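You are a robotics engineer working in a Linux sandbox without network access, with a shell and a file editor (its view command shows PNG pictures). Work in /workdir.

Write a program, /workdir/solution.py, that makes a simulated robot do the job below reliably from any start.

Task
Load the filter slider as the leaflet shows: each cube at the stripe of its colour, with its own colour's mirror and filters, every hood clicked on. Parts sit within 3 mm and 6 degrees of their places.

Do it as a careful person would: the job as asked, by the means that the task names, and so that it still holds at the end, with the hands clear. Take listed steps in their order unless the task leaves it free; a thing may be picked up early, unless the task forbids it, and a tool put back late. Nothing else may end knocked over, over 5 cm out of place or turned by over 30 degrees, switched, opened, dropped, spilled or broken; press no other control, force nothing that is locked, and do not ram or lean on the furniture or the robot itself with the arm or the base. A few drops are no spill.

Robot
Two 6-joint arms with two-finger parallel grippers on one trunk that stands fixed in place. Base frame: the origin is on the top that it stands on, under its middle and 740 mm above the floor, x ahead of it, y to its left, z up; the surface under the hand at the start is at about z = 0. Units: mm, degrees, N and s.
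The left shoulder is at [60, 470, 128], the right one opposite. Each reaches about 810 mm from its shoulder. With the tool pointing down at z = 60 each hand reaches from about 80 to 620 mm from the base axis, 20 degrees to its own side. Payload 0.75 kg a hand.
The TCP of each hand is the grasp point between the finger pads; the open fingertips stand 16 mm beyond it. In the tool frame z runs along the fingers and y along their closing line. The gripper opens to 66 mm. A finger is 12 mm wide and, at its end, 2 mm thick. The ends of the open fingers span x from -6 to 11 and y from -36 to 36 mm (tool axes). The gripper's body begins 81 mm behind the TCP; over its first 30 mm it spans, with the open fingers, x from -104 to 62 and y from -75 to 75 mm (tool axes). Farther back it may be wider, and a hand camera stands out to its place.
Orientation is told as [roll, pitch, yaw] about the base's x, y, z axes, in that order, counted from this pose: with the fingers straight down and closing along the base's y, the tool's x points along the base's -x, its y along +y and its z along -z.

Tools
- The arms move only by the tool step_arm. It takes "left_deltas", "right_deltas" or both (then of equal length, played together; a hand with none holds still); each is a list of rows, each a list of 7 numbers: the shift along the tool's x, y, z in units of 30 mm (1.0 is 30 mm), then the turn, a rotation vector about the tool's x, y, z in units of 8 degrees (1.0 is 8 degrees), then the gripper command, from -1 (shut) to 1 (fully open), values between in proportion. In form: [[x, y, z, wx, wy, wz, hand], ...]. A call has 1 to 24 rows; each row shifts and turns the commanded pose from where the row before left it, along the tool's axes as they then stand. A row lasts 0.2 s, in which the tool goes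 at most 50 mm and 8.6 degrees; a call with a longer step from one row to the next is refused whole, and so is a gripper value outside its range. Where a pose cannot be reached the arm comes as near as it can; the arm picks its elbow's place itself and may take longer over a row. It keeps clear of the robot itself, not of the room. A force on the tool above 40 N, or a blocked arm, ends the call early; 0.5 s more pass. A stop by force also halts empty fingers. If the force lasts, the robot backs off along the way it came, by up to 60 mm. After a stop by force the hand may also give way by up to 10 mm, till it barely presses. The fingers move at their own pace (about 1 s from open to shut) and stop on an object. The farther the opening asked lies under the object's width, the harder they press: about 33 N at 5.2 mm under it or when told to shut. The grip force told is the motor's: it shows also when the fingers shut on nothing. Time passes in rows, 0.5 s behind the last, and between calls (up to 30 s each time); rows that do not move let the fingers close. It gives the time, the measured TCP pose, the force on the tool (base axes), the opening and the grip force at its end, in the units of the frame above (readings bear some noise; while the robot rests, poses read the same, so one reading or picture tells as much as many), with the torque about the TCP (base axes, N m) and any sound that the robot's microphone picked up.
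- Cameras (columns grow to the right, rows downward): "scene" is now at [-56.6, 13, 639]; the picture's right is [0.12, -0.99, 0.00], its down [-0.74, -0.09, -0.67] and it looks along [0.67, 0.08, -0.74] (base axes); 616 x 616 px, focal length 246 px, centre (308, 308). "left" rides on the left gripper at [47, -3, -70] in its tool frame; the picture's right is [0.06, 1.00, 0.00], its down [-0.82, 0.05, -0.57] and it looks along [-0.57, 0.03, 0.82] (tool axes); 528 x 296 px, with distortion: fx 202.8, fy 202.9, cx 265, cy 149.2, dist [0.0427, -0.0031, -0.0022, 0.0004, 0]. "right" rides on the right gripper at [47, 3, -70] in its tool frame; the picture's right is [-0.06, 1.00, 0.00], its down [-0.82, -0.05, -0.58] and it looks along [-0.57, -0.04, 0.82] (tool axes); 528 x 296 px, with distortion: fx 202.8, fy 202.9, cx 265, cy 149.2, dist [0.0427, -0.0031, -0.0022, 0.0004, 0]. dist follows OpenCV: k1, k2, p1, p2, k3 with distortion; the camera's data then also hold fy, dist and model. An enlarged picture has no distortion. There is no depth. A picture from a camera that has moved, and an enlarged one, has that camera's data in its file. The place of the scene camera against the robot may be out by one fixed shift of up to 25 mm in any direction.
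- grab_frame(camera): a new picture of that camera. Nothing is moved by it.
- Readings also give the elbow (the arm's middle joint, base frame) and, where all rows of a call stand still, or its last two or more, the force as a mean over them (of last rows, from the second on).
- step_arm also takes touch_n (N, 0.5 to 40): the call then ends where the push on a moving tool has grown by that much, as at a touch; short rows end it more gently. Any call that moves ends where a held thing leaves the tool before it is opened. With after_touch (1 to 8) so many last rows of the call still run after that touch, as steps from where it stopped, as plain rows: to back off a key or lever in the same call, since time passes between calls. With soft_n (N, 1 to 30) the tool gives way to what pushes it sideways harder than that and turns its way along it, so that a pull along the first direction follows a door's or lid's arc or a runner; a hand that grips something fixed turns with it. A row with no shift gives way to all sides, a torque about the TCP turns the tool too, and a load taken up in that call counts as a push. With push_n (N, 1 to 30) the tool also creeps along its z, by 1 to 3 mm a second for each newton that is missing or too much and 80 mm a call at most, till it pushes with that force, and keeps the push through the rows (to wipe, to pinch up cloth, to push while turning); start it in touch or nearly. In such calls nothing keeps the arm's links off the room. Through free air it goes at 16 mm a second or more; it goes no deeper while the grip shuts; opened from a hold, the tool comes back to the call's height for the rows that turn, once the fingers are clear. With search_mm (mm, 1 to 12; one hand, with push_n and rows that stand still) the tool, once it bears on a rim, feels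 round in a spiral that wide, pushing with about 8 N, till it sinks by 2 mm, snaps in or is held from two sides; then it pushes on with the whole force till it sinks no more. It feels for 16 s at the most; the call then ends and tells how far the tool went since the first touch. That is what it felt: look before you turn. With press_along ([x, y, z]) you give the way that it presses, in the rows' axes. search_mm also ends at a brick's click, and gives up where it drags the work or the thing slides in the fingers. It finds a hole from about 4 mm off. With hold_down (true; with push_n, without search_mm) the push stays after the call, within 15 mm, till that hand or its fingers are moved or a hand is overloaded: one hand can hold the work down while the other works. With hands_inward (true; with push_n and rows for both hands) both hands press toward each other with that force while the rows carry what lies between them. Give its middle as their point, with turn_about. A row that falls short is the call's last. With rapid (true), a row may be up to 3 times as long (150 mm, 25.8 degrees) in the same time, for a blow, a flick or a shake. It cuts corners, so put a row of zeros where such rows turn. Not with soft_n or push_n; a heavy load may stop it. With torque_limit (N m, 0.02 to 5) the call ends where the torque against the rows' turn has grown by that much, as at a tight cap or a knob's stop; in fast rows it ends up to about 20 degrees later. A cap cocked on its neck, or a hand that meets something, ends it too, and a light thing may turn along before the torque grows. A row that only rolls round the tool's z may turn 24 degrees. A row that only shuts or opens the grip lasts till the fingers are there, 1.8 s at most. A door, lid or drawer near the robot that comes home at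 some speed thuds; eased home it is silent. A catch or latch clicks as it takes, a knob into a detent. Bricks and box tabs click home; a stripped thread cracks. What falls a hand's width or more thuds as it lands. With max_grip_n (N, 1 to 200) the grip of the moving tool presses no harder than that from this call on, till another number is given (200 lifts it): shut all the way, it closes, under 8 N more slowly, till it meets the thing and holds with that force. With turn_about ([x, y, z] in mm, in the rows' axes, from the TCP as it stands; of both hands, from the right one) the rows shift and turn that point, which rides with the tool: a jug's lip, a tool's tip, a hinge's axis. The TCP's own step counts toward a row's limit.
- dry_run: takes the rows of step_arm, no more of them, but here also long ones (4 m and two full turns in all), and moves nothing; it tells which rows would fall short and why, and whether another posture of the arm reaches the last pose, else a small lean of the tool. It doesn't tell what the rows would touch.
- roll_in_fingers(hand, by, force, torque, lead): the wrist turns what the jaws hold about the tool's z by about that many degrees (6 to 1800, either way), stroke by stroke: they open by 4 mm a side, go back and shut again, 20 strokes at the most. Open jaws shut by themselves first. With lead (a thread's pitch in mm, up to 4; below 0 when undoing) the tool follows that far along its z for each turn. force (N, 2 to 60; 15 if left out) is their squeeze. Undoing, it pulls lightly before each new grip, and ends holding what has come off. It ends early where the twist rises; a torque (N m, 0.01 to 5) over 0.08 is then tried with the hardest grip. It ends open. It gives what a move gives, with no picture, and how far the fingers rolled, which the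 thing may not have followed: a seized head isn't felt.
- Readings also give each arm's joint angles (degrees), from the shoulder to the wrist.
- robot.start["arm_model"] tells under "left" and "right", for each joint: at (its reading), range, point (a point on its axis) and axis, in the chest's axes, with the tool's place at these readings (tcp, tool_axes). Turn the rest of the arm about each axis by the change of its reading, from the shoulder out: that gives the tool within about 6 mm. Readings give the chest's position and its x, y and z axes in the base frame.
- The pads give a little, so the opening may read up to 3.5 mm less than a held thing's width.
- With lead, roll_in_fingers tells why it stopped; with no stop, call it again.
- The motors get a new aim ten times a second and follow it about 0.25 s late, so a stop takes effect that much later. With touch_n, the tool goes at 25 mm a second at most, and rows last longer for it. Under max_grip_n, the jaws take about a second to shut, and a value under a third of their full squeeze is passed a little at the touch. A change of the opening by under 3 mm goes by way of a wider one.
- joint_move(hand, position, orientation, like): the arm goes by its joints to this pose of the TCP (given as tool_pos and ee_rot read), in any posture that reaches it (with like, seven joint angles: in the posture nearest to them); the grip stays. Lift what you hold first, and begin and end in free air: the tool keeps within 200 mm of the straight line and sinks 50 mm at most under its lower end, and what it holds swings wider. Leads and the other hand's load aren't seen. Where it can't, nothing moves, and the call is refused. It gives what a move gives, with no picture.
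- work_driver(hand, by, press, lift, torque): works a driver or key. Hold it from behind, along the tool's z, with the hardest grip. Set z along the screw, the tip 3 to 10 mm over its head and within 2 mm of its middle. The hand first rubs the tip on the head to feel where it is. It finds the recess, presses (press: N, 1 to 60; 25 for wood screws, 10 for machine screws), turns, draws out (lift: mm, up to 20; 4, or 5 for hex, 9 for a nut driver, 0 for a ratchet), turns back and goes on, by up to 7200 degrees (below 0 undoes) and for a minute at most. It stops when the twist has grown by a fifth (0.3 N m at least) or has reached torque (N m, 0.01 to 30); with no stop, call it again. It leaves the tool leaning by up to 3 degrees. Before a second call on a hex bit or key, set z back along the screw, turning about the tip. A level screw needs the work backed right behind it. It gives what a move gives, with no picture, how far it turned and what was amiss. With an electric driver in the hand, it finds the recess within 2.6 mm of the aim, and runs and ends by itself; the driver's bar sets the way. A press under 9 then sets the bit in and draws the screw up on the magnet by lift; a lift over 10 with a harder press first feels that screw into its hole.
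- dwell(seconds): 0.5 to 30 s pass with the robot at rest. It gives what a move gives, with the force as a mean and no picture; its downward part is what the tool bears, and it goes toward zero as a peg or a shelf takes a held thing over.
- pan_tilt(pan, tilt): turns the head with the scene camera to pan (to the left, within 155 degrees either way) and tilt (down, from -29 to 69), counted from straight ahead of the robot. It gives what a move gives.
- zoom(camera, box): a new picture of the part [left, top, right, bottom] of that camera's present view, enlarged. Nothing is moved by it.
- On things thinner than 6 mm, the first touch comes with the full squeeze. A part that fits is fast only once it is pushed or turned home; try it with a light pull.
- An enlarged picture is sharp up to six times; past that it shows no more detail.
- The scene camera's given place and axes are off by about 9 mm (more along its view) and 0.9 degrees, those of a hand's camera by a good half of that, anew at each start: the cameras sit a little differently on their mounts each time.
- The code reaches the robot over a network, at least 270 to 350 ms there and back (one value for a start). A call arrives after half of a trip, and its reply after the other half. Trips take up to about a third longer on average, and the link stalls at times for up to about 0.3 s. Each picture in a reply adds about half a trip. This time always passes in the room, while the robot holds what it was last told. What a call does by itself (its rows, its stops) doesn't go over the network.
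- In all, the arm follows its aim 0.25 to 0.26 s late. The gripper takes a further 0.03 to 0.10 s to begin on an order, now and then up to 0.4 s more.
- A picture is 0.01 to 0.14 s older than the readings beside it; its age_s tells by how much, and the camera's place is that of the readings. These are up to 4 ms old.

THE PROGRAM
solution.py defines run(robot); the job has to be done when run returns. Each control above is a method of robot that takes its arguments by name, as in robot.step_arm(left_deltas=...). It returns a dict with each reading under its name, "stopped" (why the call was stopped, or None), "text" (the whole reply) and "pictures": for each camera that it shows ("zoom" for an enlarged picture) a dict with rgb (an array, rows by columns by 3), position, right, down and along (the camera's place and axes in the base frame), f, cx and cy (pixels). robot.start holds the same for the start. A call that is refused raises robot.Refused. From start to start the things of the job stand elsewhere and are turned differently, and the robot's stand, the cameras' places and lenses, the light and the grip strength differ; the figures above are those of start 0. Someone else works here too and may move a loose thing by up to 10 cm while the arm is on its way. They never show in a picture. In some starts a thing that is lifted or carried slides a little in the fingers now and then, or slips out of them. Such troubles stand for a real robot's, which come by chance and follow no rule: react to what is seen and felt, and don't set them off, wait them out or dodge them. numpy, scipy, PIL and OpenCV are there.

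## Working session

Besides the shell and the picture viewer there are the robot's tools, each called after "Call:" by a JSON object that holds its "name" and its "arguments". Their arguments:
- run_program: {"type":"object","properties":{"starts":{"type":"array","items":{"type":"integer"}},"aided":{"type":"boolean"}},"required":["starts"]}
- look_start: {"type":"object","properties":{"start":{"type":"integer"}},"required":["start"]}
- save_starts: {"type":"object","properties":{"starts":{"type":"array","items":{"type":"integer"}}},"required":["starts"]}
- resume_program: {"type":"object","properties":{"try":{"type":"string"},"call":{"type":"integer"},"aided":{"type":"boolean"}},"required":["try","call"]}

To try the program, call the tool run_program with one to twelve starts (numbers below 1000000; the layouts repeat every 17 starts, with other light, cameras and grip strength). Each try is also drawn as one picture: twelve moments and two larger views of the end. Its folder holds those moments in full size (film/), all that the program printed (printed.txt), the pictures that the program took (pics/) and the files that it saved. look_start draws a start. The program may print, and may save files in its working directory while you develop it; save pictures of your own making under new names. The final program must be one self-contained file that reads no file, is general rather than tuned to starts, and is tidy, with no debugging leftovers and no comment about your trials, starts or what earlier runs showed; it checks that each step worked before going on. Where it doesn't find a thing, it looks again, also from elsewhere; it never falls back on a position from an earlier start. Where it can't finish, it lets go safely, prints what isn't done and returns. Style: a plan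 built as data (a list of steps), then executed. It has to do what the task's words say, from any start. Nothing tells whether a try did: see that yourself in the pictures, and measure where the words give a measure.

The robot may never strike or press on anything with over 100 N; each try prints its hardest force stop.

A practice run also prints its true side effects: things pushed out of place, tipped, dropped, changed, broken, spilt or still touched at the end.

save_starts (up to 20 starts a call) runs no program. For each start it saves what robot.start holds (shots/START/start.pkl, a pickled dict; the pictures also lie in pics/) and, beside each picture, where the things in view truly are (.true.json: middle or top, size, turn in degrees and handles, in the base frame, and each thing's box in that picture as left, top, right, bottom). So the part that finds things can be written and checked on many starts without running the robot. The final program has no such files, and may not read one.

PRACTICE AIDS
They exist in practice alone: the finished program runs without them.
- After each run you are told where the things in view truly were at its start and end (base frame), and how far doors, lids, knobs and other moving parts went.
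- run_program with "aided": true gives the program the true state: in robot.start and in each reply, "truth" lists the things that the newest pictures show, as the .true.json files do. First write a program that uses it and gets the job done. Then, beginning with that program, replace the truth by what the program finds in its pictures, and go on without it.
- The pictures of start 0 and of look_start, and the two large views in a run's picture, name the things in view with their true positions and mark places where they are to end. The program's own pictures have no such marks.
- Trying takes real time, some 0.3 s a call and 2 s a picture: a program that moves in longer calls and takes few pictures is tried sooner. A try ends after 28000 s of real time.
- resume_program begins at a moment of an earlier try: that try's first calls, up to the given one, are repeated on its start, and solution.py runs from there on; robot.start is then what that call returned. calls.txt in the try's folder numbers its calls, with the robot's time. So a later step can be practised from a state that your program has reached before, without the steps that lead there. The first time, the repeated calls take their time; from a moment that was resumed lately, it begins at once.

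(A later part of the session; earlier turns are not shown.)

```bash
cd /workdir; cat src/c_fit.py src/d_arm.py
```

```text
# ---------------------------------------------------------------- fitting shapes to pictures

class Picture:
    """An undistorted picture; `eye` is the camera's pose in the frame in which bodies are fitted.

    Where `heeded` is set, only edges on its non-zero pixels count.
    """

    def __init__(self, data, eye=None):
        self.rgb = data['rgb']
        self.f = float(data['f'])
        self.centre = np.array([data['cx'], data['cy']], float) - 0.5
        self.told = pose(data['position'], Rotation.from_matrix(
            np.column_stack([data['right'], data['down'], data['along']])).as_matrix())
        self.eye = np.eye(4) if eye is None else eye
        self.size = np.array(self.rgb.shape[1::-1])
        self.heeded = None
        self._blurred = {}

    def blurred(self, sigma):
        if sigma not in self._blurred:
            self._blurred[sigma] = cv2.GaussianBlur(self.rgb.astype(np.float32), (0, 0), sigma)
        return self._blurred[sigma]

    def project(self, local):
        return self.centre + self.f * local[..., :2] / np.maximum(local[..., 2:], 1.0)

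    def pixels(self, points):
        return self.project(apply(inv(self.eye), points))

    def inside(self, uv, margin=0.0):
        return ((uv >= margin) & (uv <= self.size - 1 - margin)).all(-1)

    def part(self, points):
        """The part of the picture that shows these points."""
        uv = self.pixels(points)
        low = np.clip(uv.min(0), 0, self.size - 16).astype(int)
        high = np.clip(uv.max(0), low + 16, self.size).astype(int)
        part = copy.copy(self)
        part.rgb, part.size, part.centre = self.rgb[low[1]:high[1], low[0]:high[0]], high - low, self.centre - low
        part._blurred = {}
        return part

    def colours(self, points):
        """The colours at points in space; those outside the picture come out white."""
        uv = self.pixels(points).astype(np.float32).reshape(-1, points.shape[-2], 2)
        return cv2.remap(self.rgb, uv, None, cv2.INTER_LINEAR, borderValue=(255,) * 3).reshape(points.shape) + 0.0


class Body:
    """A shape whose pose relative to its parent is sought near `guess`, within `sigma`."""

    def __init__(self, shape, guess, sigma=None, parent=None, matched=True, margin=0.8):
        self.shape, self.guess, self.sigma, self.parent = shape, guess, sigma, parent
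        self.matched = matched and shape is not None
        self.margin = margin
        self.local = guess.copy()
        self.seen = self.found = 0.0

    @property
    def pose(self):
        return self.local if self.parent is None else self.parent.pose @ self.local

    @property
    def share(self):
        """The part of its visible edges that the picture confirms."""
        return self.found / max(self.seen, 1.0)

    @property
    def merit(self):
        return self.found - 0.3 * self.seen

    def beats(self, other):
        """Whether the picture speaks clearly more for this body than for another."""
        return self.found > 1.15 * other.found and self.share > other.share + 0.08

    def chain(self):
        return [self] + (self.parent.chain() if self.parent else [])


def likeliest(bodies):
    return max(bodies, key=lambda body: body.merit)


def hidden(points, eye, bodies, owner=None):
    """Which points are covered, seen from `eye`, by the solids of the bodies."""
    out = np.zeros(len(points), bool)
    for body in bodies:
        if body.shape is None:
            continue
        back = inv(body.pose)
        start, ends = apply(back, eye), apply(back, points)
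        grown = -0.12 if body is owner else body.margin
        for planes in body.shape.solids:
            at_eye = planes[:, :3] @ start + planes[:, 3] - grown
            slope = ends @ planes[:, :3].T + planes[:, 3] - grown - at_eye
            cross = -at_eye / np.where(np.abs(slope) < 1e-9, 1e-9, slope)
            enter = np.where(slope < 0, cross, 0.0).max(1)
            leave = np.where(slope >= 0, cross, 1.0).min(1)
            out |= np.maximum(enter, 0.0) < np.minimum(leave, 1.0)
    return out


def edge_samples(picture, body, bodies, where=None):
    """The visible edge points of a body: index, place in the camera, pixel, normal and dark side."""
    shape = body.shape
    where = body.pose if where is None else where
    to_camera = inv(picture.eye) @ where
    local = apply(to_camera, shape.points)
    uv = picture.project(local)
    index = np.flatnonzero((local[:, 2] > 20) & picture.inside(uv, 3))
    kept, body.local = body.local, (where if body.parent is None else inv(body.parent.pose) @ where)
    index = index[~hidden(apply(where, shape.points[index]), picture.eye[:3, 3], bodies, body)]
    body.local = kept
    local, uv = local[index], uv[index]
    along = picture.project(local + shape.tangents[index] @ to_camera[:3, :3].T) - uv
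    length = np.linalg.norm(along, axis=1)
    normal = along[:, ::-1] * (1, -1) / np.maximum(length, 1e-6)[:, None]
    inward = picture.project(local + shape.darker[index] @ to_camera[:3, :3].T) - uv
    depth, sided, mm = (inward * normal).sum(1), shape.darker[index].any(1), local[:, 2] / picture.f
    keep = (length * mm > 0.12) & (~sided | (np.abs(depth) * length * mm ** 2 > 0.3))
    return index[keep], local[keep], uv[keep], normal[keep], (np.sign(depth) * sided)[keep]


def edge_slope(plain, rise, side):
    """The change of colour or, where a dark side is given, mainly the fall in brightness toward it."""
    return np.where(side == 0, plain, np.maximum(-rise * side, 0.2 * plain))


def seek_edges(picture, uv, normal, side, reach):
    """Offset along each normal to the likeliest edge within `reach` pixels, and trust in it."""
    step = 1.0 if reach <= 10 else 2.0 if reach <= 22 else 4.0
    half = int(np.ceil(max(reach, 2.5) / step))
    offsets = np.arange(-half - 2, half + 3) * step
    image = picture.blurred(0.7 * step)
    line = uv[:, None] + offsets[:, None] * normal[:, None]
    across = normal[:, None, ::-1] * (1, -1)
    profile = sum(cv2.remap(image, (line + k * step * across).astype(np.float32), None, cv2.INTER_LINEAR,
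                            borderMode=cv2.BORDER_REPLICATE) for k in (-1.5, 0.0, 1.5)) / 3
    level = profile.mean((1, 2))[:, None]
    slope = (profile[:, 2:] - profile[:, :-2]) / 2
    strength = edge_slope(np.sqrt((slope ** 2).mean(-1)), slope.mean(-1), side[:, None]) / (level + 25.0)
    left, mid, right = strength[:, :-2], strength[:, 1:-1], strength[:, 2:]
    peak = (mid >= left) & (mid > right) & (mid > 0.012)
    if picture.heeded is not None:
        peak &= cv2.remap(picture.heeded, line[:, 2:-2].astype(np.float32), None, cv2.INTER_NEAREST) > 0
    trust = mid / (mid + 0.035)
    score = peak * trust * np.exp(-0.5 * (offsets[2:-2] / (0.6 * half * step)) ** 2)
    rows, best = np.arange(len(uv)), score.argmax(1)
    left, mid, right = left[rows, best], mid[rows, best], right[rows, best]
    fine = 0.5 * (left - right) / np.minimum(left - 2 * mid + right, -1e-9)
    return offsets[2:-2][best] + step * np.clip(fine, -0.5, 0.5), trust[rows, best] * peak[rows, best]


def match(pictures, bodies, free, reach):
    """Edge residuals in pixels, their derivatives by the free bodies' twists, weights and scales."""
    blocks = []
    for body in bodies:
        body.seen = body.found = 0.0
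        for picture in pictures if body.matched else ():
            index, local, uv, normal, side = edge_samples(picture, body, bodies)
            if not len(index):
                continue
            per_mm = picture.f / np.median(local[:, 2])
            offset, trust = seek_edges(picture, uv, normal, side, reach * per_mm)
            pull = np.c_[normal, -(normal * local[:, :2]).sum(1) / local[:, 2]] * (picture.f / local[:, 2:])
            jacobian = np.zeros((len(index), 6 * len(free)))
            for link in body.chain():
                if link in free:
                    frame = inv(picture.eye) @ link.pose
                    force = pull @ frame[:3, :3]
                    k = 6 * free.index(link)
                    jacobian[:, k:k + 6] = np.c_[force, np.cross(apply(inv(frame), local), force)]
            weight = body.shape.weights[index]
            body.seen += weight.sum()
            body.found += weight[(trust > 0.25) & (np.abs(offset) < max(1.1, 0.25 * per_mm))].sum()
            blocks.append((offset, jacobian, trust * weight, np.full(len(index), max(0.6, 0.3 * reach * per_mm))))
    return [np.concatenate(column) for column in zip(*blocks)] if blocks else None


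def fit(pictures, bodies, reaches=(3.0, 2.0, 1.2, 0.7, 0.5, 0.4)):
    """Moves the bodies onto the pictures' edges, looking for them within shrinking reaches (mm)."""
    free = [body for body in bodies if body.sigma is not None]
    prior = np.concatenate([body.sigma for body in free]) ** -2.0
    for reach in reaches:
        found = match(pictures, bodies, free, reach)
        if found is None:
            return
        offset, jacobian, weight, scale = found
        drift = np.concatenate([log(inv(body.guess) @ body.local) for body in free])
        step = np.zeros(len(prior))
        for softness in (2.0, 1.4, 1.0, 1.0):
            robust = weight / (1 + ((offset - jacobian @ step) / (softness * scale)) ** 2) ** 2 / (2 * scale) ** 2
            normal = jacobian.T @ (jacobian * robust[:, None]) + np.diag(prior)
            step = np.linalg.solve(normal, jacobian.T @ (robust * offset) - prior * drift)
        for k, body in enumerate(free):
            body.local = body.local @ exp(step[6 * k:6 * k + 6])
    match(pictures, bodies, [], reaches[-1])


def response_maps(picture, tolerance):
    """For 16 directions, how clear an edge lies within `tolerance` pixels: signed maps, then plain ones."""
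    scale = min(1.0, 1.5 / tolerance)
    image = cv2.resize(picture.blurred(0.7), None, fx=scale, fy=scale, interpolation=cv2.INTER_AREA)
    dx, dy = (cv2.Sobel(image, cv2.CV_32F, *order) / 8 for order in ((1, 0), (0, 1)))
    level = cv2.blur(image.mean(2), (5, 5))
    xx, xy, yy = (np.einsum('ijk,ijk->ij', a, b) / 3 for a, b in ((dx, dx), (dx, dy), (dy, dy)))
    gx, gy = dx.mean(2), dy.mean(2)
    heed = 1.0 if picture.heeded is None else cv2.resize(picture.heeded, level.shape[::-1])
    maps = np.zeros((32, level.shape[0] + 2, level.shape[1] + 2), np.uint8)
    for layer, (side, k) in zip(maps, itertools.product((1, 0), range(16))):
        c, s = float(np.cos(k * np.pi / 8)), float(np.sin(k * np.pi / 8))
        plain = np.sqrt(np.abs(c * c * xx + 2 * c * s * xy + s * s * yy))
        slope = edge_slope(plain, c * gx + s * gy, np.float32(side))
        value = heed * slope / (slope + 0.05 * (level + 25)) * np.minimum(slope * slope / (xx + yy + 1e-6), 1) ** 3
        layer[1:-1, 1:-1] = 175 * cv2.dilate(value, np.ones((3, 3), np.uint8)) + 75 * value
    return maps, scale


def disc(radius, step):
    ticks = np.arange(-int(radius / step), int(radius / step) + 1) * step
    return np.array([(x, y, 0.0) for x in ticks for y in ticks if np.hypot(x, y) <= radius + step / 2])


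def steps_within(limit, step):
    return np.arange(-int(limit / step), int(limit / step) + 1) * step


def rater(picture, body, bodies, moves, step):
    """A function that tells, for a variant of a body's pose, how well its edges show after each of the moves."""
    start = body.pose
    per_mm = picture.f / max(apply(inv(picture.eye), start[:3, 3])[2], 30.0)
    maps, scale = response_maps(picture, max(0.6 * step * per_mm, 1.0))
    shifts = (moves @ (inv(picture.eye) @ start)[:3, :3].T).astype(np.float32)
    middle = ((picture.centre + 0.5) * scale + 1).astype(np.float32)

    def rate(variant):
        index, local, uv, normal, side = edge_samples(picture, body, bodies, start @ variant)
        if len(index) < 12:
            return np.zeros(len(moves))
        some = slice(None, None, max(1, len(index) // 100))
        facing = normal[some] * np.where(side[some] == 0, 1, side[some])[:, None]
        layer = np.rint(np.arctan2(facing[:, 1], facing[:, 0]) * 8 / np.pi).astype(int) % 16 + 16 * (side[some] == 0)
        x, y, z = (local[some, k].astype(np.float32) + shifts[:, k, None] for k in range(3))
        zoom = np.float32(picture.f * scale) / np.maximum(z, 1)
        column = np.clip(x * zoom + middle[0], 0, maps.shape[2] - 1).astype(int)
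        row = np.clip(y * zoom + middle[1], 0, maps.shape[1] - 1).astype(int)
        weight = body.shape.weights[index[some]]
        return maps.take((layer * maps.shape[1] + row) * maps.shape[2] + column) @ weight / weight.sum()
    return rate


def sweep(pictures, body, bodies, moves, variants, step, count):
    """The best few poses of a body among all its variants, each shifted by all the moves (in its own axes)."""
    raters, rated = [rater(picture, body, bodies, moves, step) for picture in pictures], []
    for variant in variants:
        score = sum(rate(variant) for rate in raters)
        rated += [(score[k], pose(moves[k]) @ variant) for k in np.argsort(-score)[:8] if score[k] > 0]
    best, apart = [], spread(2.2 * step, 2.2 * step, 4 * step, 15, 15, 15)
    for _, move in sorted(rated, key=lambda item: -item[0]):
        if len(best) < count and all(norm(log(inv(other) @ move) / apart) > 1 for other in best):
            best.append(move)
    return best


def locate(picture, body, bodies, moves, variants, step=2.0, count=4):
    """Searches for a body round its present pose and leaves all bodies at the best fit."""
    before, origin = [other.local for other in bodies], body.local
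    best = (-np.inf, body.guess, [(local, 0.0, 0.0) for local in before])
    for move in sweep([picture], body, bodies, moves, variants, step, count):
        for other, local in zip(bodies, before):
            other.local = local
        body.guess = body.local = origin @ move
        fit([picture], bodies, (1.5 * step, step, 0.6 * step, 0.4 * step, 0.6, 0.4))
        merit = sum(other.merit for other in bodies if body in other.chain())
        if merit > best[0]:
            best = (merit, body.guess, [(other.local, other.seen, other.found) for other in bodies])
    body.guess = best[1]
    for other, state in zip(bodies, best[2]):
        other.local, other.seen, other.found = state
# ---------------------------------------------------------------- arms

SHOULDERS = {'left': np.array([60.0, 470.0, 128.0]), 'right': np.array([60.0, -470.0, 128.0])}
JOINT_RANGE = np.array([(-135, -98, 24, -100, 14, -166), (135, 66, 172, 100, 120, 166)])
TIP = shift(4.3, 0, 14.1)
DOWN = turn('y', 180)
WRIST = inv(shift(z=199.7) @ TIP)
UPPER_ARM, FOREARM, ELBOW_BEND = np.hypot(60, 300), 300.0, np.arctan2(60, 300)
STRETCH = 596.0


def forward(side, q):
    """The pose of the fingertips' middle at these joint angles."""
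    return (pose(SHOULDERS[side]) @ turn('z', q[0]) @ turn('y', q[1]) @ shift(60, 0, 300) @ turn('y', q[2])
            @ shift(z=FOREARM) @ turn('z', q[3]) @ turn('y', q[4]) @ turn('z', q[5]) @ inv(WRIST))


def wrist_from(side, tip):
    return (tip @ WRIST)[:3, 3] - SHOULDERS[side]


def inverse(side, tip):
    """The joint angles that bring the fingertips to a pose, or as near as the arm's length allows."""
    wrist = wrist_from(side, tip)
    bend = np.arccos(np.clip((wrist @ wrist - UPPER_ARM ** 2 - FOREARM ** 2) / (2 * UPPER_ARM * FOREARM), -1, 1))
    lean = (np.arctan2(norm(wrist[:2]), wrist[2]) - ELBOW_BEND
            - np.arctan2(FOREARM * np.sin(bend), UPPER_ARM + FOREARM * np.cos(bend)))
    q = np.array([np.arctan2(wrist[1], wrist[0]), lean, bend + ELBOW_BEND]) / DEG
    r = (turn('z', q[0]) @ turn('y', q[1] + q[2])).T @ tip
    return np.r_[q, np.arctan2([r[1, 2], norm(r[:2, 2]), r[2, 1]], [r[0, 2], r[2, 2], -r[2, 0]]) / DEG]


def leaned(side, tip):
    """The pose itself or, where that is too far, one with the hand leaning back toward the shoulder."""
    outward = tip[:2, 3] - SHOULDERS[side][:2]
    axis = np.array([outward[1], -outward[0], 0.0]) / norm(outward)
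    for degrees in range(40):
        out = pose(tip[:3, 3], Rotation.from_rotvec(axis * degrees * DEG).as_matrix() @ tip[:3, :3])
        if norm(wrist_from(side, out)) <= STRETCH:
            break
    return out


def between(side, start, goal, shares):
    """Poses on a straight line of the fingertips, turned as if the joints ran evenly."""
    first, last = inverse(side, start), inverse(side, goal)
    poses = [pose(start[:3, 3] + s * (goal[:3, 3] - start[:3, 3]), forward(side, first + s * (last - first))[:3, :3])
             for s in shares]
    return [tip if s == 1 else leaned(side, tip) for s, tip in zip(shares, poses)]


def jacobian_of(function, x, step=1e-3):
    base = function(x)
    return np.column_stack([(function(x + step * unit) - base) / step for unit in np.eye(len(x))])


def sag_and_friction(q):
    """How far gravity holds each joint off its aim, and half the play in which friction holds it still."""
    fore = np.sin((q[1] + q[2]) * DEG)
    out = UPPER_ARM * np.sin(q[1] * DEG + ELBOW_BEND) + FOREARM * fore
    sag = np.array([0, -0.0022 * out, -0.45 * fore, 0, 0, 0])
    return sag, np.array([0.1, 0.08 + 0.0012 * abs(out), 0.27, 0.04, 0.07, 0.02])


class Arm:
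    """One arm: what it was told, what it reads, and how its readings differ from the truth."""

    def __init__(self, robot, side):
        self.robot, self.side = robot, side
        self.offsets = np.zeros(6)
        self.heading = np.zeros(6)
        self.bias = np.zeros(6)
        self.aim = None
        self.opening = 66.0
        self.heard = False
        self.read(robot.start)
        self.lens = Picture(robot.start['pictures'][side])
        self.told_mount = inv(forward(side, self.joints)) @ self.lens.told
        self.mount = self.told_mount

    @property
    def pose(self):
        return forward(self.side, self.joints + self.offsets)

    def read(self, reply):
        rot = Rotation.from_euler('xyz', reply[self.side + '_ee_rot'], degrees=True).as_matrix() @ DOWN[:3, :3]
        self.joints = inverse(self.side, pose(reply[self.side + '_tool_pos'], rot) @ TIP)
        self.gap = reply[self.side + '_finger_gap']
        self.reply = reply

    def tcp(self, q):
        return forward(self.side, q) @ inv(TIP)

    def anchor(self, rise=0.0):
        """Gives the arm an absolute aim; all later rows count from it."""
        joints = inverse(self.side, shift(z=rise) @ forward(self.side, self.joints))
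        self.aim, self.bias = joints + sag_and_friction(joints)[0], np.zeros(6)
        tcp = self.tcp(self.aim)
        angles = Rotation.from_matrix(tcp[:3, :3] @ DOWN[:3, :3]).as_euler('xyz', degrees=True)
        self.read(self.robot.joint_move(hand=self.side, position=tcp[:3, 3].tolist(), orientation=angles.tolist()))

    def send(self, aims):
        """Plays joint aims as rows, split where a step is longer than a row may be.

        The motors ignore very small changes, so the rows end with a little roll that makes the last aim exact.
        """
        rows, stops = [], [self.aim, *aims[:-1], aims[-1] - (0, 0, 0, 0, 0, 1.3), aims[-1]]
        for start, end in itertools.pairwise(stops):
            whole = log(inv(self.tcp(start)) @ self.tcp(end))
            count = int(max(norm(whole[:3]) / 44, norm(whole[3:]) / DEG / 7.6)) + 1
            for before, after in itertools.pairwise(np.linspace(0, 1, count + 1)):
                step = log(inv(exp(before * whole)) @ exp(after * whole))
                rows.append([*(step[:3] / 30), *(step[3:] / DEG / 8), self.opening / 33 - 1])
        self.aim = aims[-1]
        for part in np.array_split(rows, (len(rows) + 23) // 24):
            self.read(self.robot.step_arm(**{self.side + '_deltas': part.tolist()}))
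            self.heard |= any(sound in self.reply['text'] for sound in ('snap', 'click'))
            if self.reply['stopped']:
                self.aim, self.bias = self.joints + sag_and_friction(self.joints)[0], np.zeros(6)
                raise Trouble(f"the {self.side} arm was stopped: {self.reply['stopped']}")

    def follow(self, path, free=True):
        """Runs through true joint angles, aiming past each by what sag and friction will hold back."""
        heading, last, aims = self.heading, self.joints, []
        for q in np.array(path) - self.offsets:
            moving = np.abs(q - last) > 0.04
            heading, last = np.where(moving, np.sign(q - last), heading), np.where(moving, q, last)
            sag, friction = sag_and_friction(q)
            aims.append(q + sag + friction * heading + self.bias)
        before = self.joints
        self.send(aims)
        self.heading = heading
        if free:
            short = q - self.joints
            held = (len(path) < 3) & (np.abs(self.joints - before) < np.maximum(0.5 * np.abs(q - before), 0.1))
            self.heading = np.where(held, np.clip(heading + short / friction, -1, 1), heading)
            self.bias = np.clip(self.bias + 0.7 * (short - friction * (self.heading - heading)), -1.5, 1.5)

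    def move(self, goal, pace=36.0, free=True):
        """Moves the fingertips along a straight line, at most `pace` mm a row, easing in and out."""
        start = self.pose
        swing = np.abs(inverse(self.side, goal) - inverse(self.side, start))
        angle = max(norm(log(inv(start) @ goal)[3:]) / DEG, swing[5] - swing[0])
        count = int(1.4 * max(norm(goal[:3, 3] - start[:3, 3]) / pace, angle / 7.0)) + 2
        even = np.arange(1, count + 1) / count
        shares = np.r_[(even - 0.4 * np.sin(2 * np.pi * even) / (2 * np.pi))[:-1], 1.0]
        self.follow([inverse(self.side, tip) for tip in between(self.side, start, goal, shares)], free)

    def settle(self, goal, tolerance, tool=np.eye(4), tries=6):
        """Corrects until the frame `tool`, which rides with the hand, is within `tolerance` of `goal`.

        The wrist's joints run more finely than the arm's, so they work alone where that is enough.
        """
        def miss(q):
            return log(inv(goal) @ forward(self.side, q) @ tool) / tolerance

        for _ in range(tries):
            q = self.joints + self.offsets
            error = miss(q)
            if np.abs(error).max() <= 1:
                break
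            slope = jacobian_of(miss, q)
            step = np.r_[np.zeros(3), np.linalg.lstsq(slope[:, 3:], -error, rcond=None)[0]]
            if np.abs(error + slope @ step).max() > 0.8:
                step = np.linalg.solve(slope.T @ slope + np.diag([4.0, 4.0, 4.0, 0.5, 0.5, 0.1]), -slope.T @ error)
            self.follow([q + np.where(np.abs(step) > 0.04, step, 0.0)])

    def reach(self, goal, pace, tolerance):
        """Moves the fingertips to a pose exactly."""
        self.move(goal, pace)
        self.settle(goal, tolerance)
        short = norm((goal - self.pose)[:3, 3])
        if short > 5:
            raise Trouble(f'the {self.side} hand stays {short:.0f} mm short of its goal')

    def relax(self):
        """Aims at where the arm is, so that it presses on nothing."""
        self.heading, self.bias = np.zeros(6), np.zeros(6)
        self.send([self.joints + sag_and_friction(self.joints)[0]])

    def grip(self, opening):
        self.opening = opening
        self.send([self.aim])

    def picture(self, points=None, box=None):
        """An enlarged picture from the hand's camera, of a box or of the surroundings of these points."""
        self.lens.eye = self.pose @ self.mount
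        picture = enlarged(self.robot, self.side, box or box_round(self.lens, points))
        picture.eye = self.lens.eye
        return picture

    def find_fingers(self):
        """Measures where the camera sits against the fingertips; tells whether they showed clearly."""
        self.grip(30.0)
        self.grip(30.0)
        picture = self.picture(box=[155, 80, 375, 203])
        picture.eye = self.told_mount
        bodies = [Body(finger_shape(self.gap), pose(depth * picture.eye[:3, 2]), spread(4, 4, 4, 0.7, 0.7, 0.7))
                  for depth in range(-28, 29, 7)]
        for body in bodies:
            locate(picture, body, [body], disc(22, 1.4), [np.eye(4)], 1.4, 2)
        best = max(bodies, key=lambda body: body.found)
        self.mount = inv(best.pose) @ self.told_mount
        return best.share > 0.7


def enlarged(robot, camera, box):
    return Picture(robot.zoom(camera=camera, box=[float(v) for v in box])['pictures']['zoom'])


def box_round(lens, points):
    """The smallest sharp box of the camera's own proportions that shows the points."""
    uv = np.clip(lens.pixels(points), 0, lens.size)
    size = lens.size * np.clip((np.ptp(uv, axis=0) / lens.size).max(), 1 / 6, 1.0)
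    corner = np.clip((uv.min(0) + uv.max(0) - size) / 2, 0, lens.size - size)
    return np.r_[corner, corner + size]
```

```bash
cd /workdir; cat src/e_world.py src/f_tumble.py
```

```text
# ---------------------------------------------------------------- the things and where they are

SIZES = {'slider': (292, 84, 26), 'rack': (180, 132, 49), 'leaflet': (330, 422, 264), 'cube': (56, 56, CUBE_TOP),
         'hood': (56, 56, KNOB_TOP), **{kind: (*size, OPTIC_TOP) for kind, size in OPTICS.items()}}
MIDDLES = {'cube': 18, 'hood': 14, **{kind: 20 for kind in OPTICS}}
SYMMETRIES = {'cube': 360, 'hood': 90, **{kind: 180 for kind in OPTICS}}
SEAT_PLAY = {'cube': spread(0.6, 0.6, 0.4, 0.5, 0.5, 1.2), 'hood': spread(0.6, 0.6, 0.6, 0.7, 0.7, 1.2),
             **{kind: spread(0.6, 0.6, 0.5, 1.5, 1.2, 1.5) for kind in OPTICS}}
GRIP_PLAY = spread(1.2, 0.5, 1.5, 2.0, 3.0, 1.2)
EDGE_ON_PLAY = spread(0.8, 0.4, 0.15, 1.5, 2.5, 1.0)
SIGHTING_NOISE = spread(0.7, 0.7, 0.9, 0.4, 0.4, 0.4)
STANDING, FALLEN = spread(4, 4, 0.1, 0.05, 0.05, 1.5), spread(4, 4, 4, 5, 5, 5)
CLEAR_VIEW, FEW = 0.5, 30
SLIDES = np.array([(x, 0, z) for x, z, _ in disc(14, 1.5) if z > -3.5])
FINE = (1.5, 1.0, 0.7, 0.5, 0.4, 0.3)


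class Thing:
    """A part on the table (no parent), in a seat of another part, or in a hand."""

    def __init__(self, kind, colour=None, local=None, parent=None):
        self.kind, self.colour, self.local, self.parent = kind, colour, local, parent
        self.home = local
        self.lost = local is None
        self.checked = self.clicked = False

    def __str__(self):
        return f'{self.colour} {self.kind}' if self.colour else self.kind

    @property
    def pose(self):
        return self.local if self.parent is None else self.parent.pose @ self.local

    @property
    def root(self):
        return self.parent.root if isinstance(self.parent, Thing) else self

    @property
    def standing(self):
        return self.local is None or (lean_of(self.pose) < 2 and abs(self.pose[2, 3]) < 2)

    def lose(self):
        """Notes that the thing is no longer where it was."""
        self.parent, self.local, self.lost = None, self.pose, True

    def corners(self, margin=0.0, where=None):
        length, width, height = SIZES[self.kind]
        outline = rectangle(length + 2 * margin, width + 2 * margin)
        return apply(self.pose if where is None else where, np.r_[lifted(outline, 0), lifted(outline, height)])


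def fingers_of(arm):
    """The fingers as a body that hides things; the pads give, so they stand wider than they read."""
    return Body(finger_shape(arm.gap + 1.0), arm.pose, matched=False, margin=1.2)


def lookalikes(kind):
    """The turns of a part that leave its main body where it is; the first is no turn."""
    if kind in OPTICS:
        core, turns = shift(z=OPTIC_SHOULDER / 2), [turn('y', angle) for angle in range(0, 360, 90)]
    else:
        core = shift(z=HOOD_TOP / 2 if kind == 'hood' else MIDDLES[kind])
        turns = [turn('x', flip) @ turn('z', yaw) for flip in (0, 180) for yaw in range(0, SYMMETRIES[kind], 90)]
    return [core @ turned @ inv(core) for turned in turns]


def search_radius(sigma):
    return 8 + 2.5 * sigma[:2].max()


def search_near(picture, body, covers):
    """Searches for a body as far round its guess, across the table and in height, as its sigma allows."""
    level, radius = pose(rot=body.pose[:3, :3]), search_radius(body.sigma)
    variants = [inv(level) @ flat(0, 0, yaw, lift) @ level for yaw in steps_within(2.5 * body.sigma[5] / DEG, 3.0)
                for lift in steps_within(2.5 * body.sigma[2], 10.0)]
    step = 2.0 if radius < 30 else 3.0
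    locate(picture, body, [body] + covers, apply(inv(level), disc(radius, step)), variants, step)


class World:
    """The things and the arms, with a Kalman filter over the arms' joint offsets and the things' poses.

    `chart` is the frame in which the scene camera sees the table; the filter learns how far that is out.
    `waiting` is the arm, if any, that stands still over the table while the other one works.
    """

    def __init__(self, robot):
        self.robot = robot
        self.arms = [Arm(robot, side) for side in SHOULDERS]
        self.slider, self.rack, self.leaflet = (Thing(kind) for kind in ('slider', 'rack', 'leaflet'))
        self.things = [self.slider, self.rack, self.leaflet]
        self.things += [Thing('cube', colour) for colour in COLOURS] + [Thing('hood') for _ in COLOURS]
        self.pockets = {}
        self.waiting = None
        self.chart = Thing('chart', local=np.eye(4))
        self.rows = {owner: np.arange(6) + 6 * k for k, owner in enumerate([*self.arms, self.chart])}
        self.doubt = np.diag(np.r_[np.full(12, 1.8), spread(15, 12, 0, 0, 0, 0.8)] ** 2)

    def put(self, thing, where, sigma, charted=False):
        """Notes that a thing is loose on the table, about at this pose (if `charted`, in the chart's frame)."""
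        if thing not in self.rows:
            self.rows[thing] = len(self.doubt) + np.arange(6)
            self.doubt = np.pad(self.doubt, (0, 6))
        thing.parent, thing.local, thing.lost = None, self.chart.local @ where if charted else where, False
        rows, chart = self.rows[thing], self.rows[self.chart]
        tie = jacobian_of(lambda x: log(inv(where) @ exp(x) @ where), np.zeros(6), 1e-6) * charted
        self.doubt[rows] = tie @ self.doubt[chart]
        self.doubt[:, rows] = self.doubt[:, chart] @ tie.T
        self.doubt[rows, rows] += sigma ** 2

    def place(self, thing, where, charted=False):
        """Notes where a thing was found; if it seems to stand on the table, it does so exactly."""
        if lean_of(where) < 4 and abs(where[2, 3]) < (2 if thing.kind in OPTICS else 8):
            self.put(thing, flat(*where[:2, 3], yaw_of(where)), STANDING, charted)
        else:
            self.put(thing, where, FALLEN, charted)

    def named(self, kind, colour=None):
        return [thing for thing in self.things if (thing.kind, thing.colour) == (kind, colour)]

    def other(self, arm):
        return self.arms[arm is self.arms[0]]

    def children(self, parent):
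        return [thing for thing in self.things if thing.parent is parent]

    def held(self, arm):
        return next(iter(self.children(arm)), None)

    def loose(self):
        return [thing for thing in self.things if thing.parent is None and not thing.lost]

    def whole(self, thing, without=None):
        """The shape of a thing together with all that sits in it."""
        shape = Shape()
        shape.add(SHAPES[thing.kind], np.eye(4))
        for child in self.children(thing):
            if child is not without:
                shape.add(self.whole(child, without), child.local)
        for optic in self.things if thing is self.rack else ():
            if optic.kind in OPTICS and optic.parent is not thing:
                shape.ring(slot_outline(optic.kind, optic.home), RACK_TOP, dark=True)
        return shape

    def linearised(self, arm, root):
        """The filter's rows that bear on how an arm sees a thing, and how that view changes with them."""
        def view(x):
            return inv(forward(arm.side, arm.joints + arm.offsets + x[:6])) @ root.pose @ exp(x[6:])

        back, rows = inv(view(np.zeros(12))), np.r_[self.rows[arm], self.rows[root]]
        slope = jacobian_of(lambda x: log(back @ view(x)), np.zeros(12), 1e-5)
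        return rows, slope, slope @ self.doubt[np.ix_(rows, rows)] @ slope.T + np.diag(SIGHTING_NOISE ** 2)

    def unsure(self, arm, thing):
        """The standard deviations of where an arm will find a thing."""
        return np.sqrt(np.diag(self.linearised(arm, thing.root)[2]))

    def learn(self, arm, root, seen):
        """Takes in that a thing on the table was seen at this pose."""
        miss = log(inv(root.pose) @ seen)
        rows, slope, expected = self.linearised(arm, root)
        if miss @ np.linalg.solve(expected, miss) > 25:
            self.put(root, root.pose, 6 * (STANDING if root.standing else FALLEN))
            rows, slope, expected = self.linearised(arm, root)
        gain = self.doubt[:, rows] @ slope.T @ np.linalg.inv(expected)
        self.doubt = self.doubt - gain @ expected @ gain.T
        change = gain @ miss
        for owner, own in self.rows.items():
            if isinstance(owner, Arm):
                owner.offsets = owner.offsets + change[own]
            elif owner.parent is None:
                owner.local = owner.local @ exp(change[own])

    def see_held(self, arm, picture):
        """Fits what a hand holds, searching between the fingers if it has slid or swung there."""
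        thing = self.held(arm)
        play = EDGE_ON_PLAY if arm.gap < 10 else GRIP_PLAY
        body = Body(SHAPES[thing.kind], thing.pose, play)
        fit([picture], [body, fingers_of(arm)], (2.5, 1.5, 1.0, 0.6))
        pads = np.array([(x, y * arm.gap, -1.5) for x in (-4, 0, 4) for y in (-0.48, 0, 0.48)])
        pinched = [body.shape.distances(apply(inv(thing.local), pads - slide)).min() < 0 for slide in SLIDES]
        moves = SLIDES[np.array(pinched) | ~SLIDES.any(1)] @ thing.local[:3, :3]
        for content, swing in ((0.7, 4), (0.5, 32), (0.35, 180)):
            if body.share < content:
                slid = Body(body.shape, thing.pose, GRIP_PLAY)
                swings = [inv(thing.local) @ turn('y', angle) @ thing.local for angle in steps_within(swing, 4)]
                locate(picture, slid, [slid, fingers_of(arm)], moves, swings, 1.5, 6)
                body = slid if slid.beats(body) else body
        if body.share < 0.35:
            raise Trouble(f'the {thing} does not show between the fingers')
        thing.local = inv(arm.pose) @ body.pose
        return Body(body.shape, body.pose, play, margin=1.5)

    def check_held(self, arm):
        """Pictures what a hand holds; if the top of a cube or hood should face the camera, makes sure that it does."""
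        thing = self.held(arm)
        picture = arm.picture(thing.corners(12))
        self.see_held(arm, picture)
        if thing.kind not in OPTICS and lean_of(thing.local) > 140:
            ways = [Body(SHAPES[thing.kind], thing.pose @ turned, GRIP_PLAY) for turned in lookalikes(thing.kind)]
            for body in ways:
                fit([picture], [body, fingers_of(arm)], (2.5, 1.5, 1.0, 0.6))
            best = likeliest(ways)
            if best.merit > ways[0].merit + 20:
                thing.local = inv(arm.pose) @ best.pose
                raise Trouble(f'the {thing} is another way round than it seemed')

    def sight(self, arm, thing, points, guess):
        """A picture of a thing, and bodies: its base, itself, what the hand holds, and what else is in the way.

        The base is searched for, unless a `guess` of the thing's pose from a moment ago still fits.
        """
        root = thing.root
        self.doubt[self.rows[arm], self.rows[arm]] += 0.08 ** 2
        sigma = self.unsure(arm, thing) + SIGHTING_NOISE
        radius = search_radius(sigma)
        picture = arm.picture(thing.corners(radius) if points is None else points)
        others = [fingers_of(hand) for hand in (arm, self.waiting) if hand]
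        others += [Body(self.whole(other), other.pose, matched=False, margin=3.0 if root.standing else -1.0)
                   for other in self.loose()
                   if other is not root and radius < 30 and norm((other.pose - thing.pose)[:2, 3]) < 220]
        load = [self.see_held(arm, picture)] if self.held(arm) else []
        covers = others + [Body(body.shape, body.pose, matched=False, margin=2.0) for body in load]
        inner = inv(root.pose) @ thing.pose
        base, sought = (Body(self.whole(root), root.pose if guess is None else guess @ inv(inner), sigma) for _ in 'ab')
        if guess is not None:
            fit([picture], [base] + covers, FINE[:3])
        if guess is None or (base.share < 0.65 and base.seen > FEW):
            search_near(picture, sought, covers)
            base = sought if sought.beats(base) else base
        if thing is root:
            return picture, base, base, load, others
        base.shape = self.whole(root, thing)
        return picture, base, Body(self.whole(thing), inner, SEAT_PLAY[thing.kind], base), load, others

    def see(self, arm, thing, points=None, guess=None):
        """Pictures a thing, with what the hand holds, and returns its pose in the frame of the arm's pose."""
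        picture, base, body, load, others = self.sight(arm, thing, points, guess)
        bodies = list(dict.fromkeys([base, body]))
        fit([picture], bodies + load + others, FINE)
        found, seen = np.sum([(part.found, part.seen) for part in bodies], axis=0)
        unclear = seen > FEW and found < CLEAR_VIEW * seen
        if unclear or (guess is None and (seen <= FEW or (body.seen > FEW and body.share < 0.4))):
            raise Trouble(f'the {thing} does not show where it was expected')
        in_hand = inv(arm.pose) @ body.pose
        for held in load:
            self.held(arm).local = inv(arm.pose) @ held.pose
        self.learn(arm, thing.root, base.pose)
        return arm.pose @ in_hand

    def see_seated(self, arm, thing):
        """Pictures a thing in its seat; returns its pose against where it should be, or None if it does not show."""
        picture, base, body, _, others = self.sight(arm, thing, thing.corners(30), None)
        fit([picture], [base, Body(body.shape, body.pose, matched=False, margin=3.0)] + others, FINE)
        if base.share < CLEAR_VIEW:
            raise Trouble(f'the {thing.root} does not show where it was expected')
        base.sigma, base.matched = None, False
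        raised = Body(body.shape, body.guess, body.sigma * (1.5, 1.5, 4, 3, 3, 1), base)
        locate(picture, raised, [raised, base] + others, np.outer(np.arange(3, 31, 1.5), (0, 0, 1)), [np.eye(4)], 1.5)
        fit([picture], [body, base] + others, FINE)
        self.learn(arm, thing.root, base.pose)
        best = raised if raised.beats(body) else body
        return inv(body.guess) @ best.local if best.share > CLEAR_VIEW else None
# ---------------------------------------------------------------- finding what has fallen

HUNT_RADIUS = 45
FOUND, SURELY_FOUND = 0.5, 0.62


def attitudes(kind, step):
    """The ways a part may lie, about its middle: tipped, rolled and turned in steps of `step` degrees."""
    for tipped in range(0, 181, step):
        upright = tipped % 180 == 0
        count = 1 if upright else int(np.ceil(90 / step * np.sin(tipped * DEG))) * SYMMETRIES[kind] // 90
        for rolled in np.arange(count) / count * SYMMETRIES[kind]:
            for yaw in np.arange(0, SYMMETRIES[kind] if upright else 360, step if step < 90 else 7.5):
                yield turn('z', yaw) @ turn('y', tipped) @ turn('z', rolled) @ shift(z=-MIDDLES[kind])


def new_spots(world, picture, thing, frame=np.eye(4)):
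    """Where a picture, whose eye is given in `frame`, shows a thing's colour on nothing that is known to have it."""
    known = [(SHAPES[other.kind], other.pose) for other in world.things
             if not other.lost and (other is world.leaflet or (other.kind in MIDDLES and other.colour == thing.colour))]
    if thing.colour:
        known.append((SHAPES['stripe'], world.slider.pose @ world.pockets[thing.colour] @ STRIPE))
    covers = [ROBOT] + [Body(shape, inv(frame) @ where, matched=False, margin=5.0) for shape, where in known]
    if not thing.colour:
        covers += [Body(hand_hull(arm.opening), inv(frame) @ arm.pose, matched=False, margin=5.0) for arm in world.arms]
    return [apply(frame, (*spot, 0))[:2] for spot in spots(picture, covers, thing, 15)]


class Hunt:
    """Pictures of one place from several sides, in which a part is sought however it may lie."""

    def __init__(self, world, arm, thing, spot):
        self.world, self.arm, self.thing = world, arm, thing
        self.middle = np.array([*spot, 25.0])
        self.near = [other for other in world.loose() if other is not world.leaflet
                     and norm(other.pose[:2, 3] - spot) < 70 + SIZES[other.kind][0] / 2]
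        self.views = []

    def look(self):
        """Takes a picture in which only such edges count as lie by the part's colour and belong to nothing known."""
        world, arm = self.world, self.arm
        picture = arm.picture(self.middle + np.r_[np.eye(3), -np.eye(3)] * (HUNT_RADIUS + 20, HUNT_RADIUS + 20, 55))
        scenery, clear = [fingers_of(arm)], []
        for other in self.near:
            body = Body(world.whole(other), other.pose, world.unsure(arm, other) + SIGHTING_NOISE)
            search_near(picture, body, scenery)
            shows = body.share > CLEAR_VIEW and body.seen > 3 * FEW
            scenery.append(Body(body.shape, body.pose if shows else other.pose, matched=False, margin=-1.0))
            clear += [(other, inv(arm.pose) @ body.pose)] if shows else []
        per_mm = picture.f / norm(self.middle - picture.eye[:3, 3])
        mask, slight = coloured(picture, picture.blurred(0.7), self.thing.colour), self.thing.kind in OPTICS
        if not slight:
            # Seen at a slant, a cube's sides lose their colour.
            mask |= grown(mask, 25 * per_mm) & coloured(picture, picture.blurred(0.7), None)
        mask = grown(filled_in(mask, (13 if slight else 26) * per_mm), 2 * per_mm)
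        picture.heeded = grown(mask, 0 if slight else 15 * per_mm).astype(np.float32)
        inside = cv2.distanceTransform(mask.astype(np.uint8), cv2.DIST_L2, 5) / per_mm
        for body in scenery:
            _, _, uv, normal, _ = edge_samples(picture, body, scenery)
            for point, along in zip(uv, normal[:, ::-1] * (1, -1) * per_mm):
                cv2.line(picture.heeded, *np.rint([point - along, point + along]).astype(int), 0, int(1.4 * per_mm + 1))
        for other, in_hand in clear:
            world.learn(arm, other, arm.pose @ in_hand)
        self.views.append((picture, inside, arm.joints))

    def places(self, scenery):
        """Points that may be the part's middle: in free space, and well inside its colour wherever they show."""
        places = np.concatenate([disc(HUNT_RADIUS, 3) + (*self.middle[:2], z) for z in range(2, 80, 3)])
        places = np.random.default_rng(0).permutation(places)
        shown, depth = np.zeros(len(places), int), np.full(len(places), min(SIZES[self.thing.kind]) / 3)
        for picture, inside, _ in self.views:
            column, row = np.clip(picture.pixels(places), 0, picture.size - 1).astype(int).T
            open_to_view = picture.inside(picture.pixels(places)) & ~hidden(places, picture.eye[:3, 3], scenery)
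            shown, depth = shown + open_to_view, np.where(open_to_view, np.minimum(depth, inside[row, column]), depth)
        keep = (shown >= 2) & (depth > 0)
        return places[keep][np.argsort(-depth[keep], kind='stable')[:1200]]

    def best(self):
        """The best fit of the part to all the pictures, with their shares added up."""
        arm, kind, shape = self.arm, self.thing.kind, self.world.whole(self.thing)
        for picture, _, joints in self.views:
            picture.eye = forward(arm.side, joints + arm.offsets) @ arm.mount
        pictures = [picture for picture, _, _ in self.views]
        scenery = [Body(self.world.whole(other), other.pose, matched=False, margin=-1.0) for other in self.near]
        places, best = self.places(scenery), Body(shape, np.eye(4))

        def fitted(guess):
            body = Body(shape, guess, spread(5, 5, 5, 8, 8, 8))
            fit(pictures, [body] + scenery, (5, 4, 3, 2.5, 2))
            body.seen = body.found = 0.0
            for picture in pictures:
                single = Body(shape, body.pose, spread(1, 1, 1, 1, 1, 1))
                fit([picture], [single] + scenery, (2, 1.2, 0.7, 0.5))
                body.seen, body.found = body.seen + single.seen, body.found + single.found
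            return body

        for step in (90, 18) if len(places) else ():
            start = Body(shape, pose(places.mean(0)))
            moves = sweep(pictures, start, [start], places - places.mean(0), attitudes(kind, step), 3, 14)
            best = likeliest([best] + [fitted(start.pose @ move) for move in moves])
            best = likeliest([best] + [fitted(best.pose @ turned) for turned in lookalikes(kind)[1:]])
            if best.share > 0.8:
                break
        return best
```

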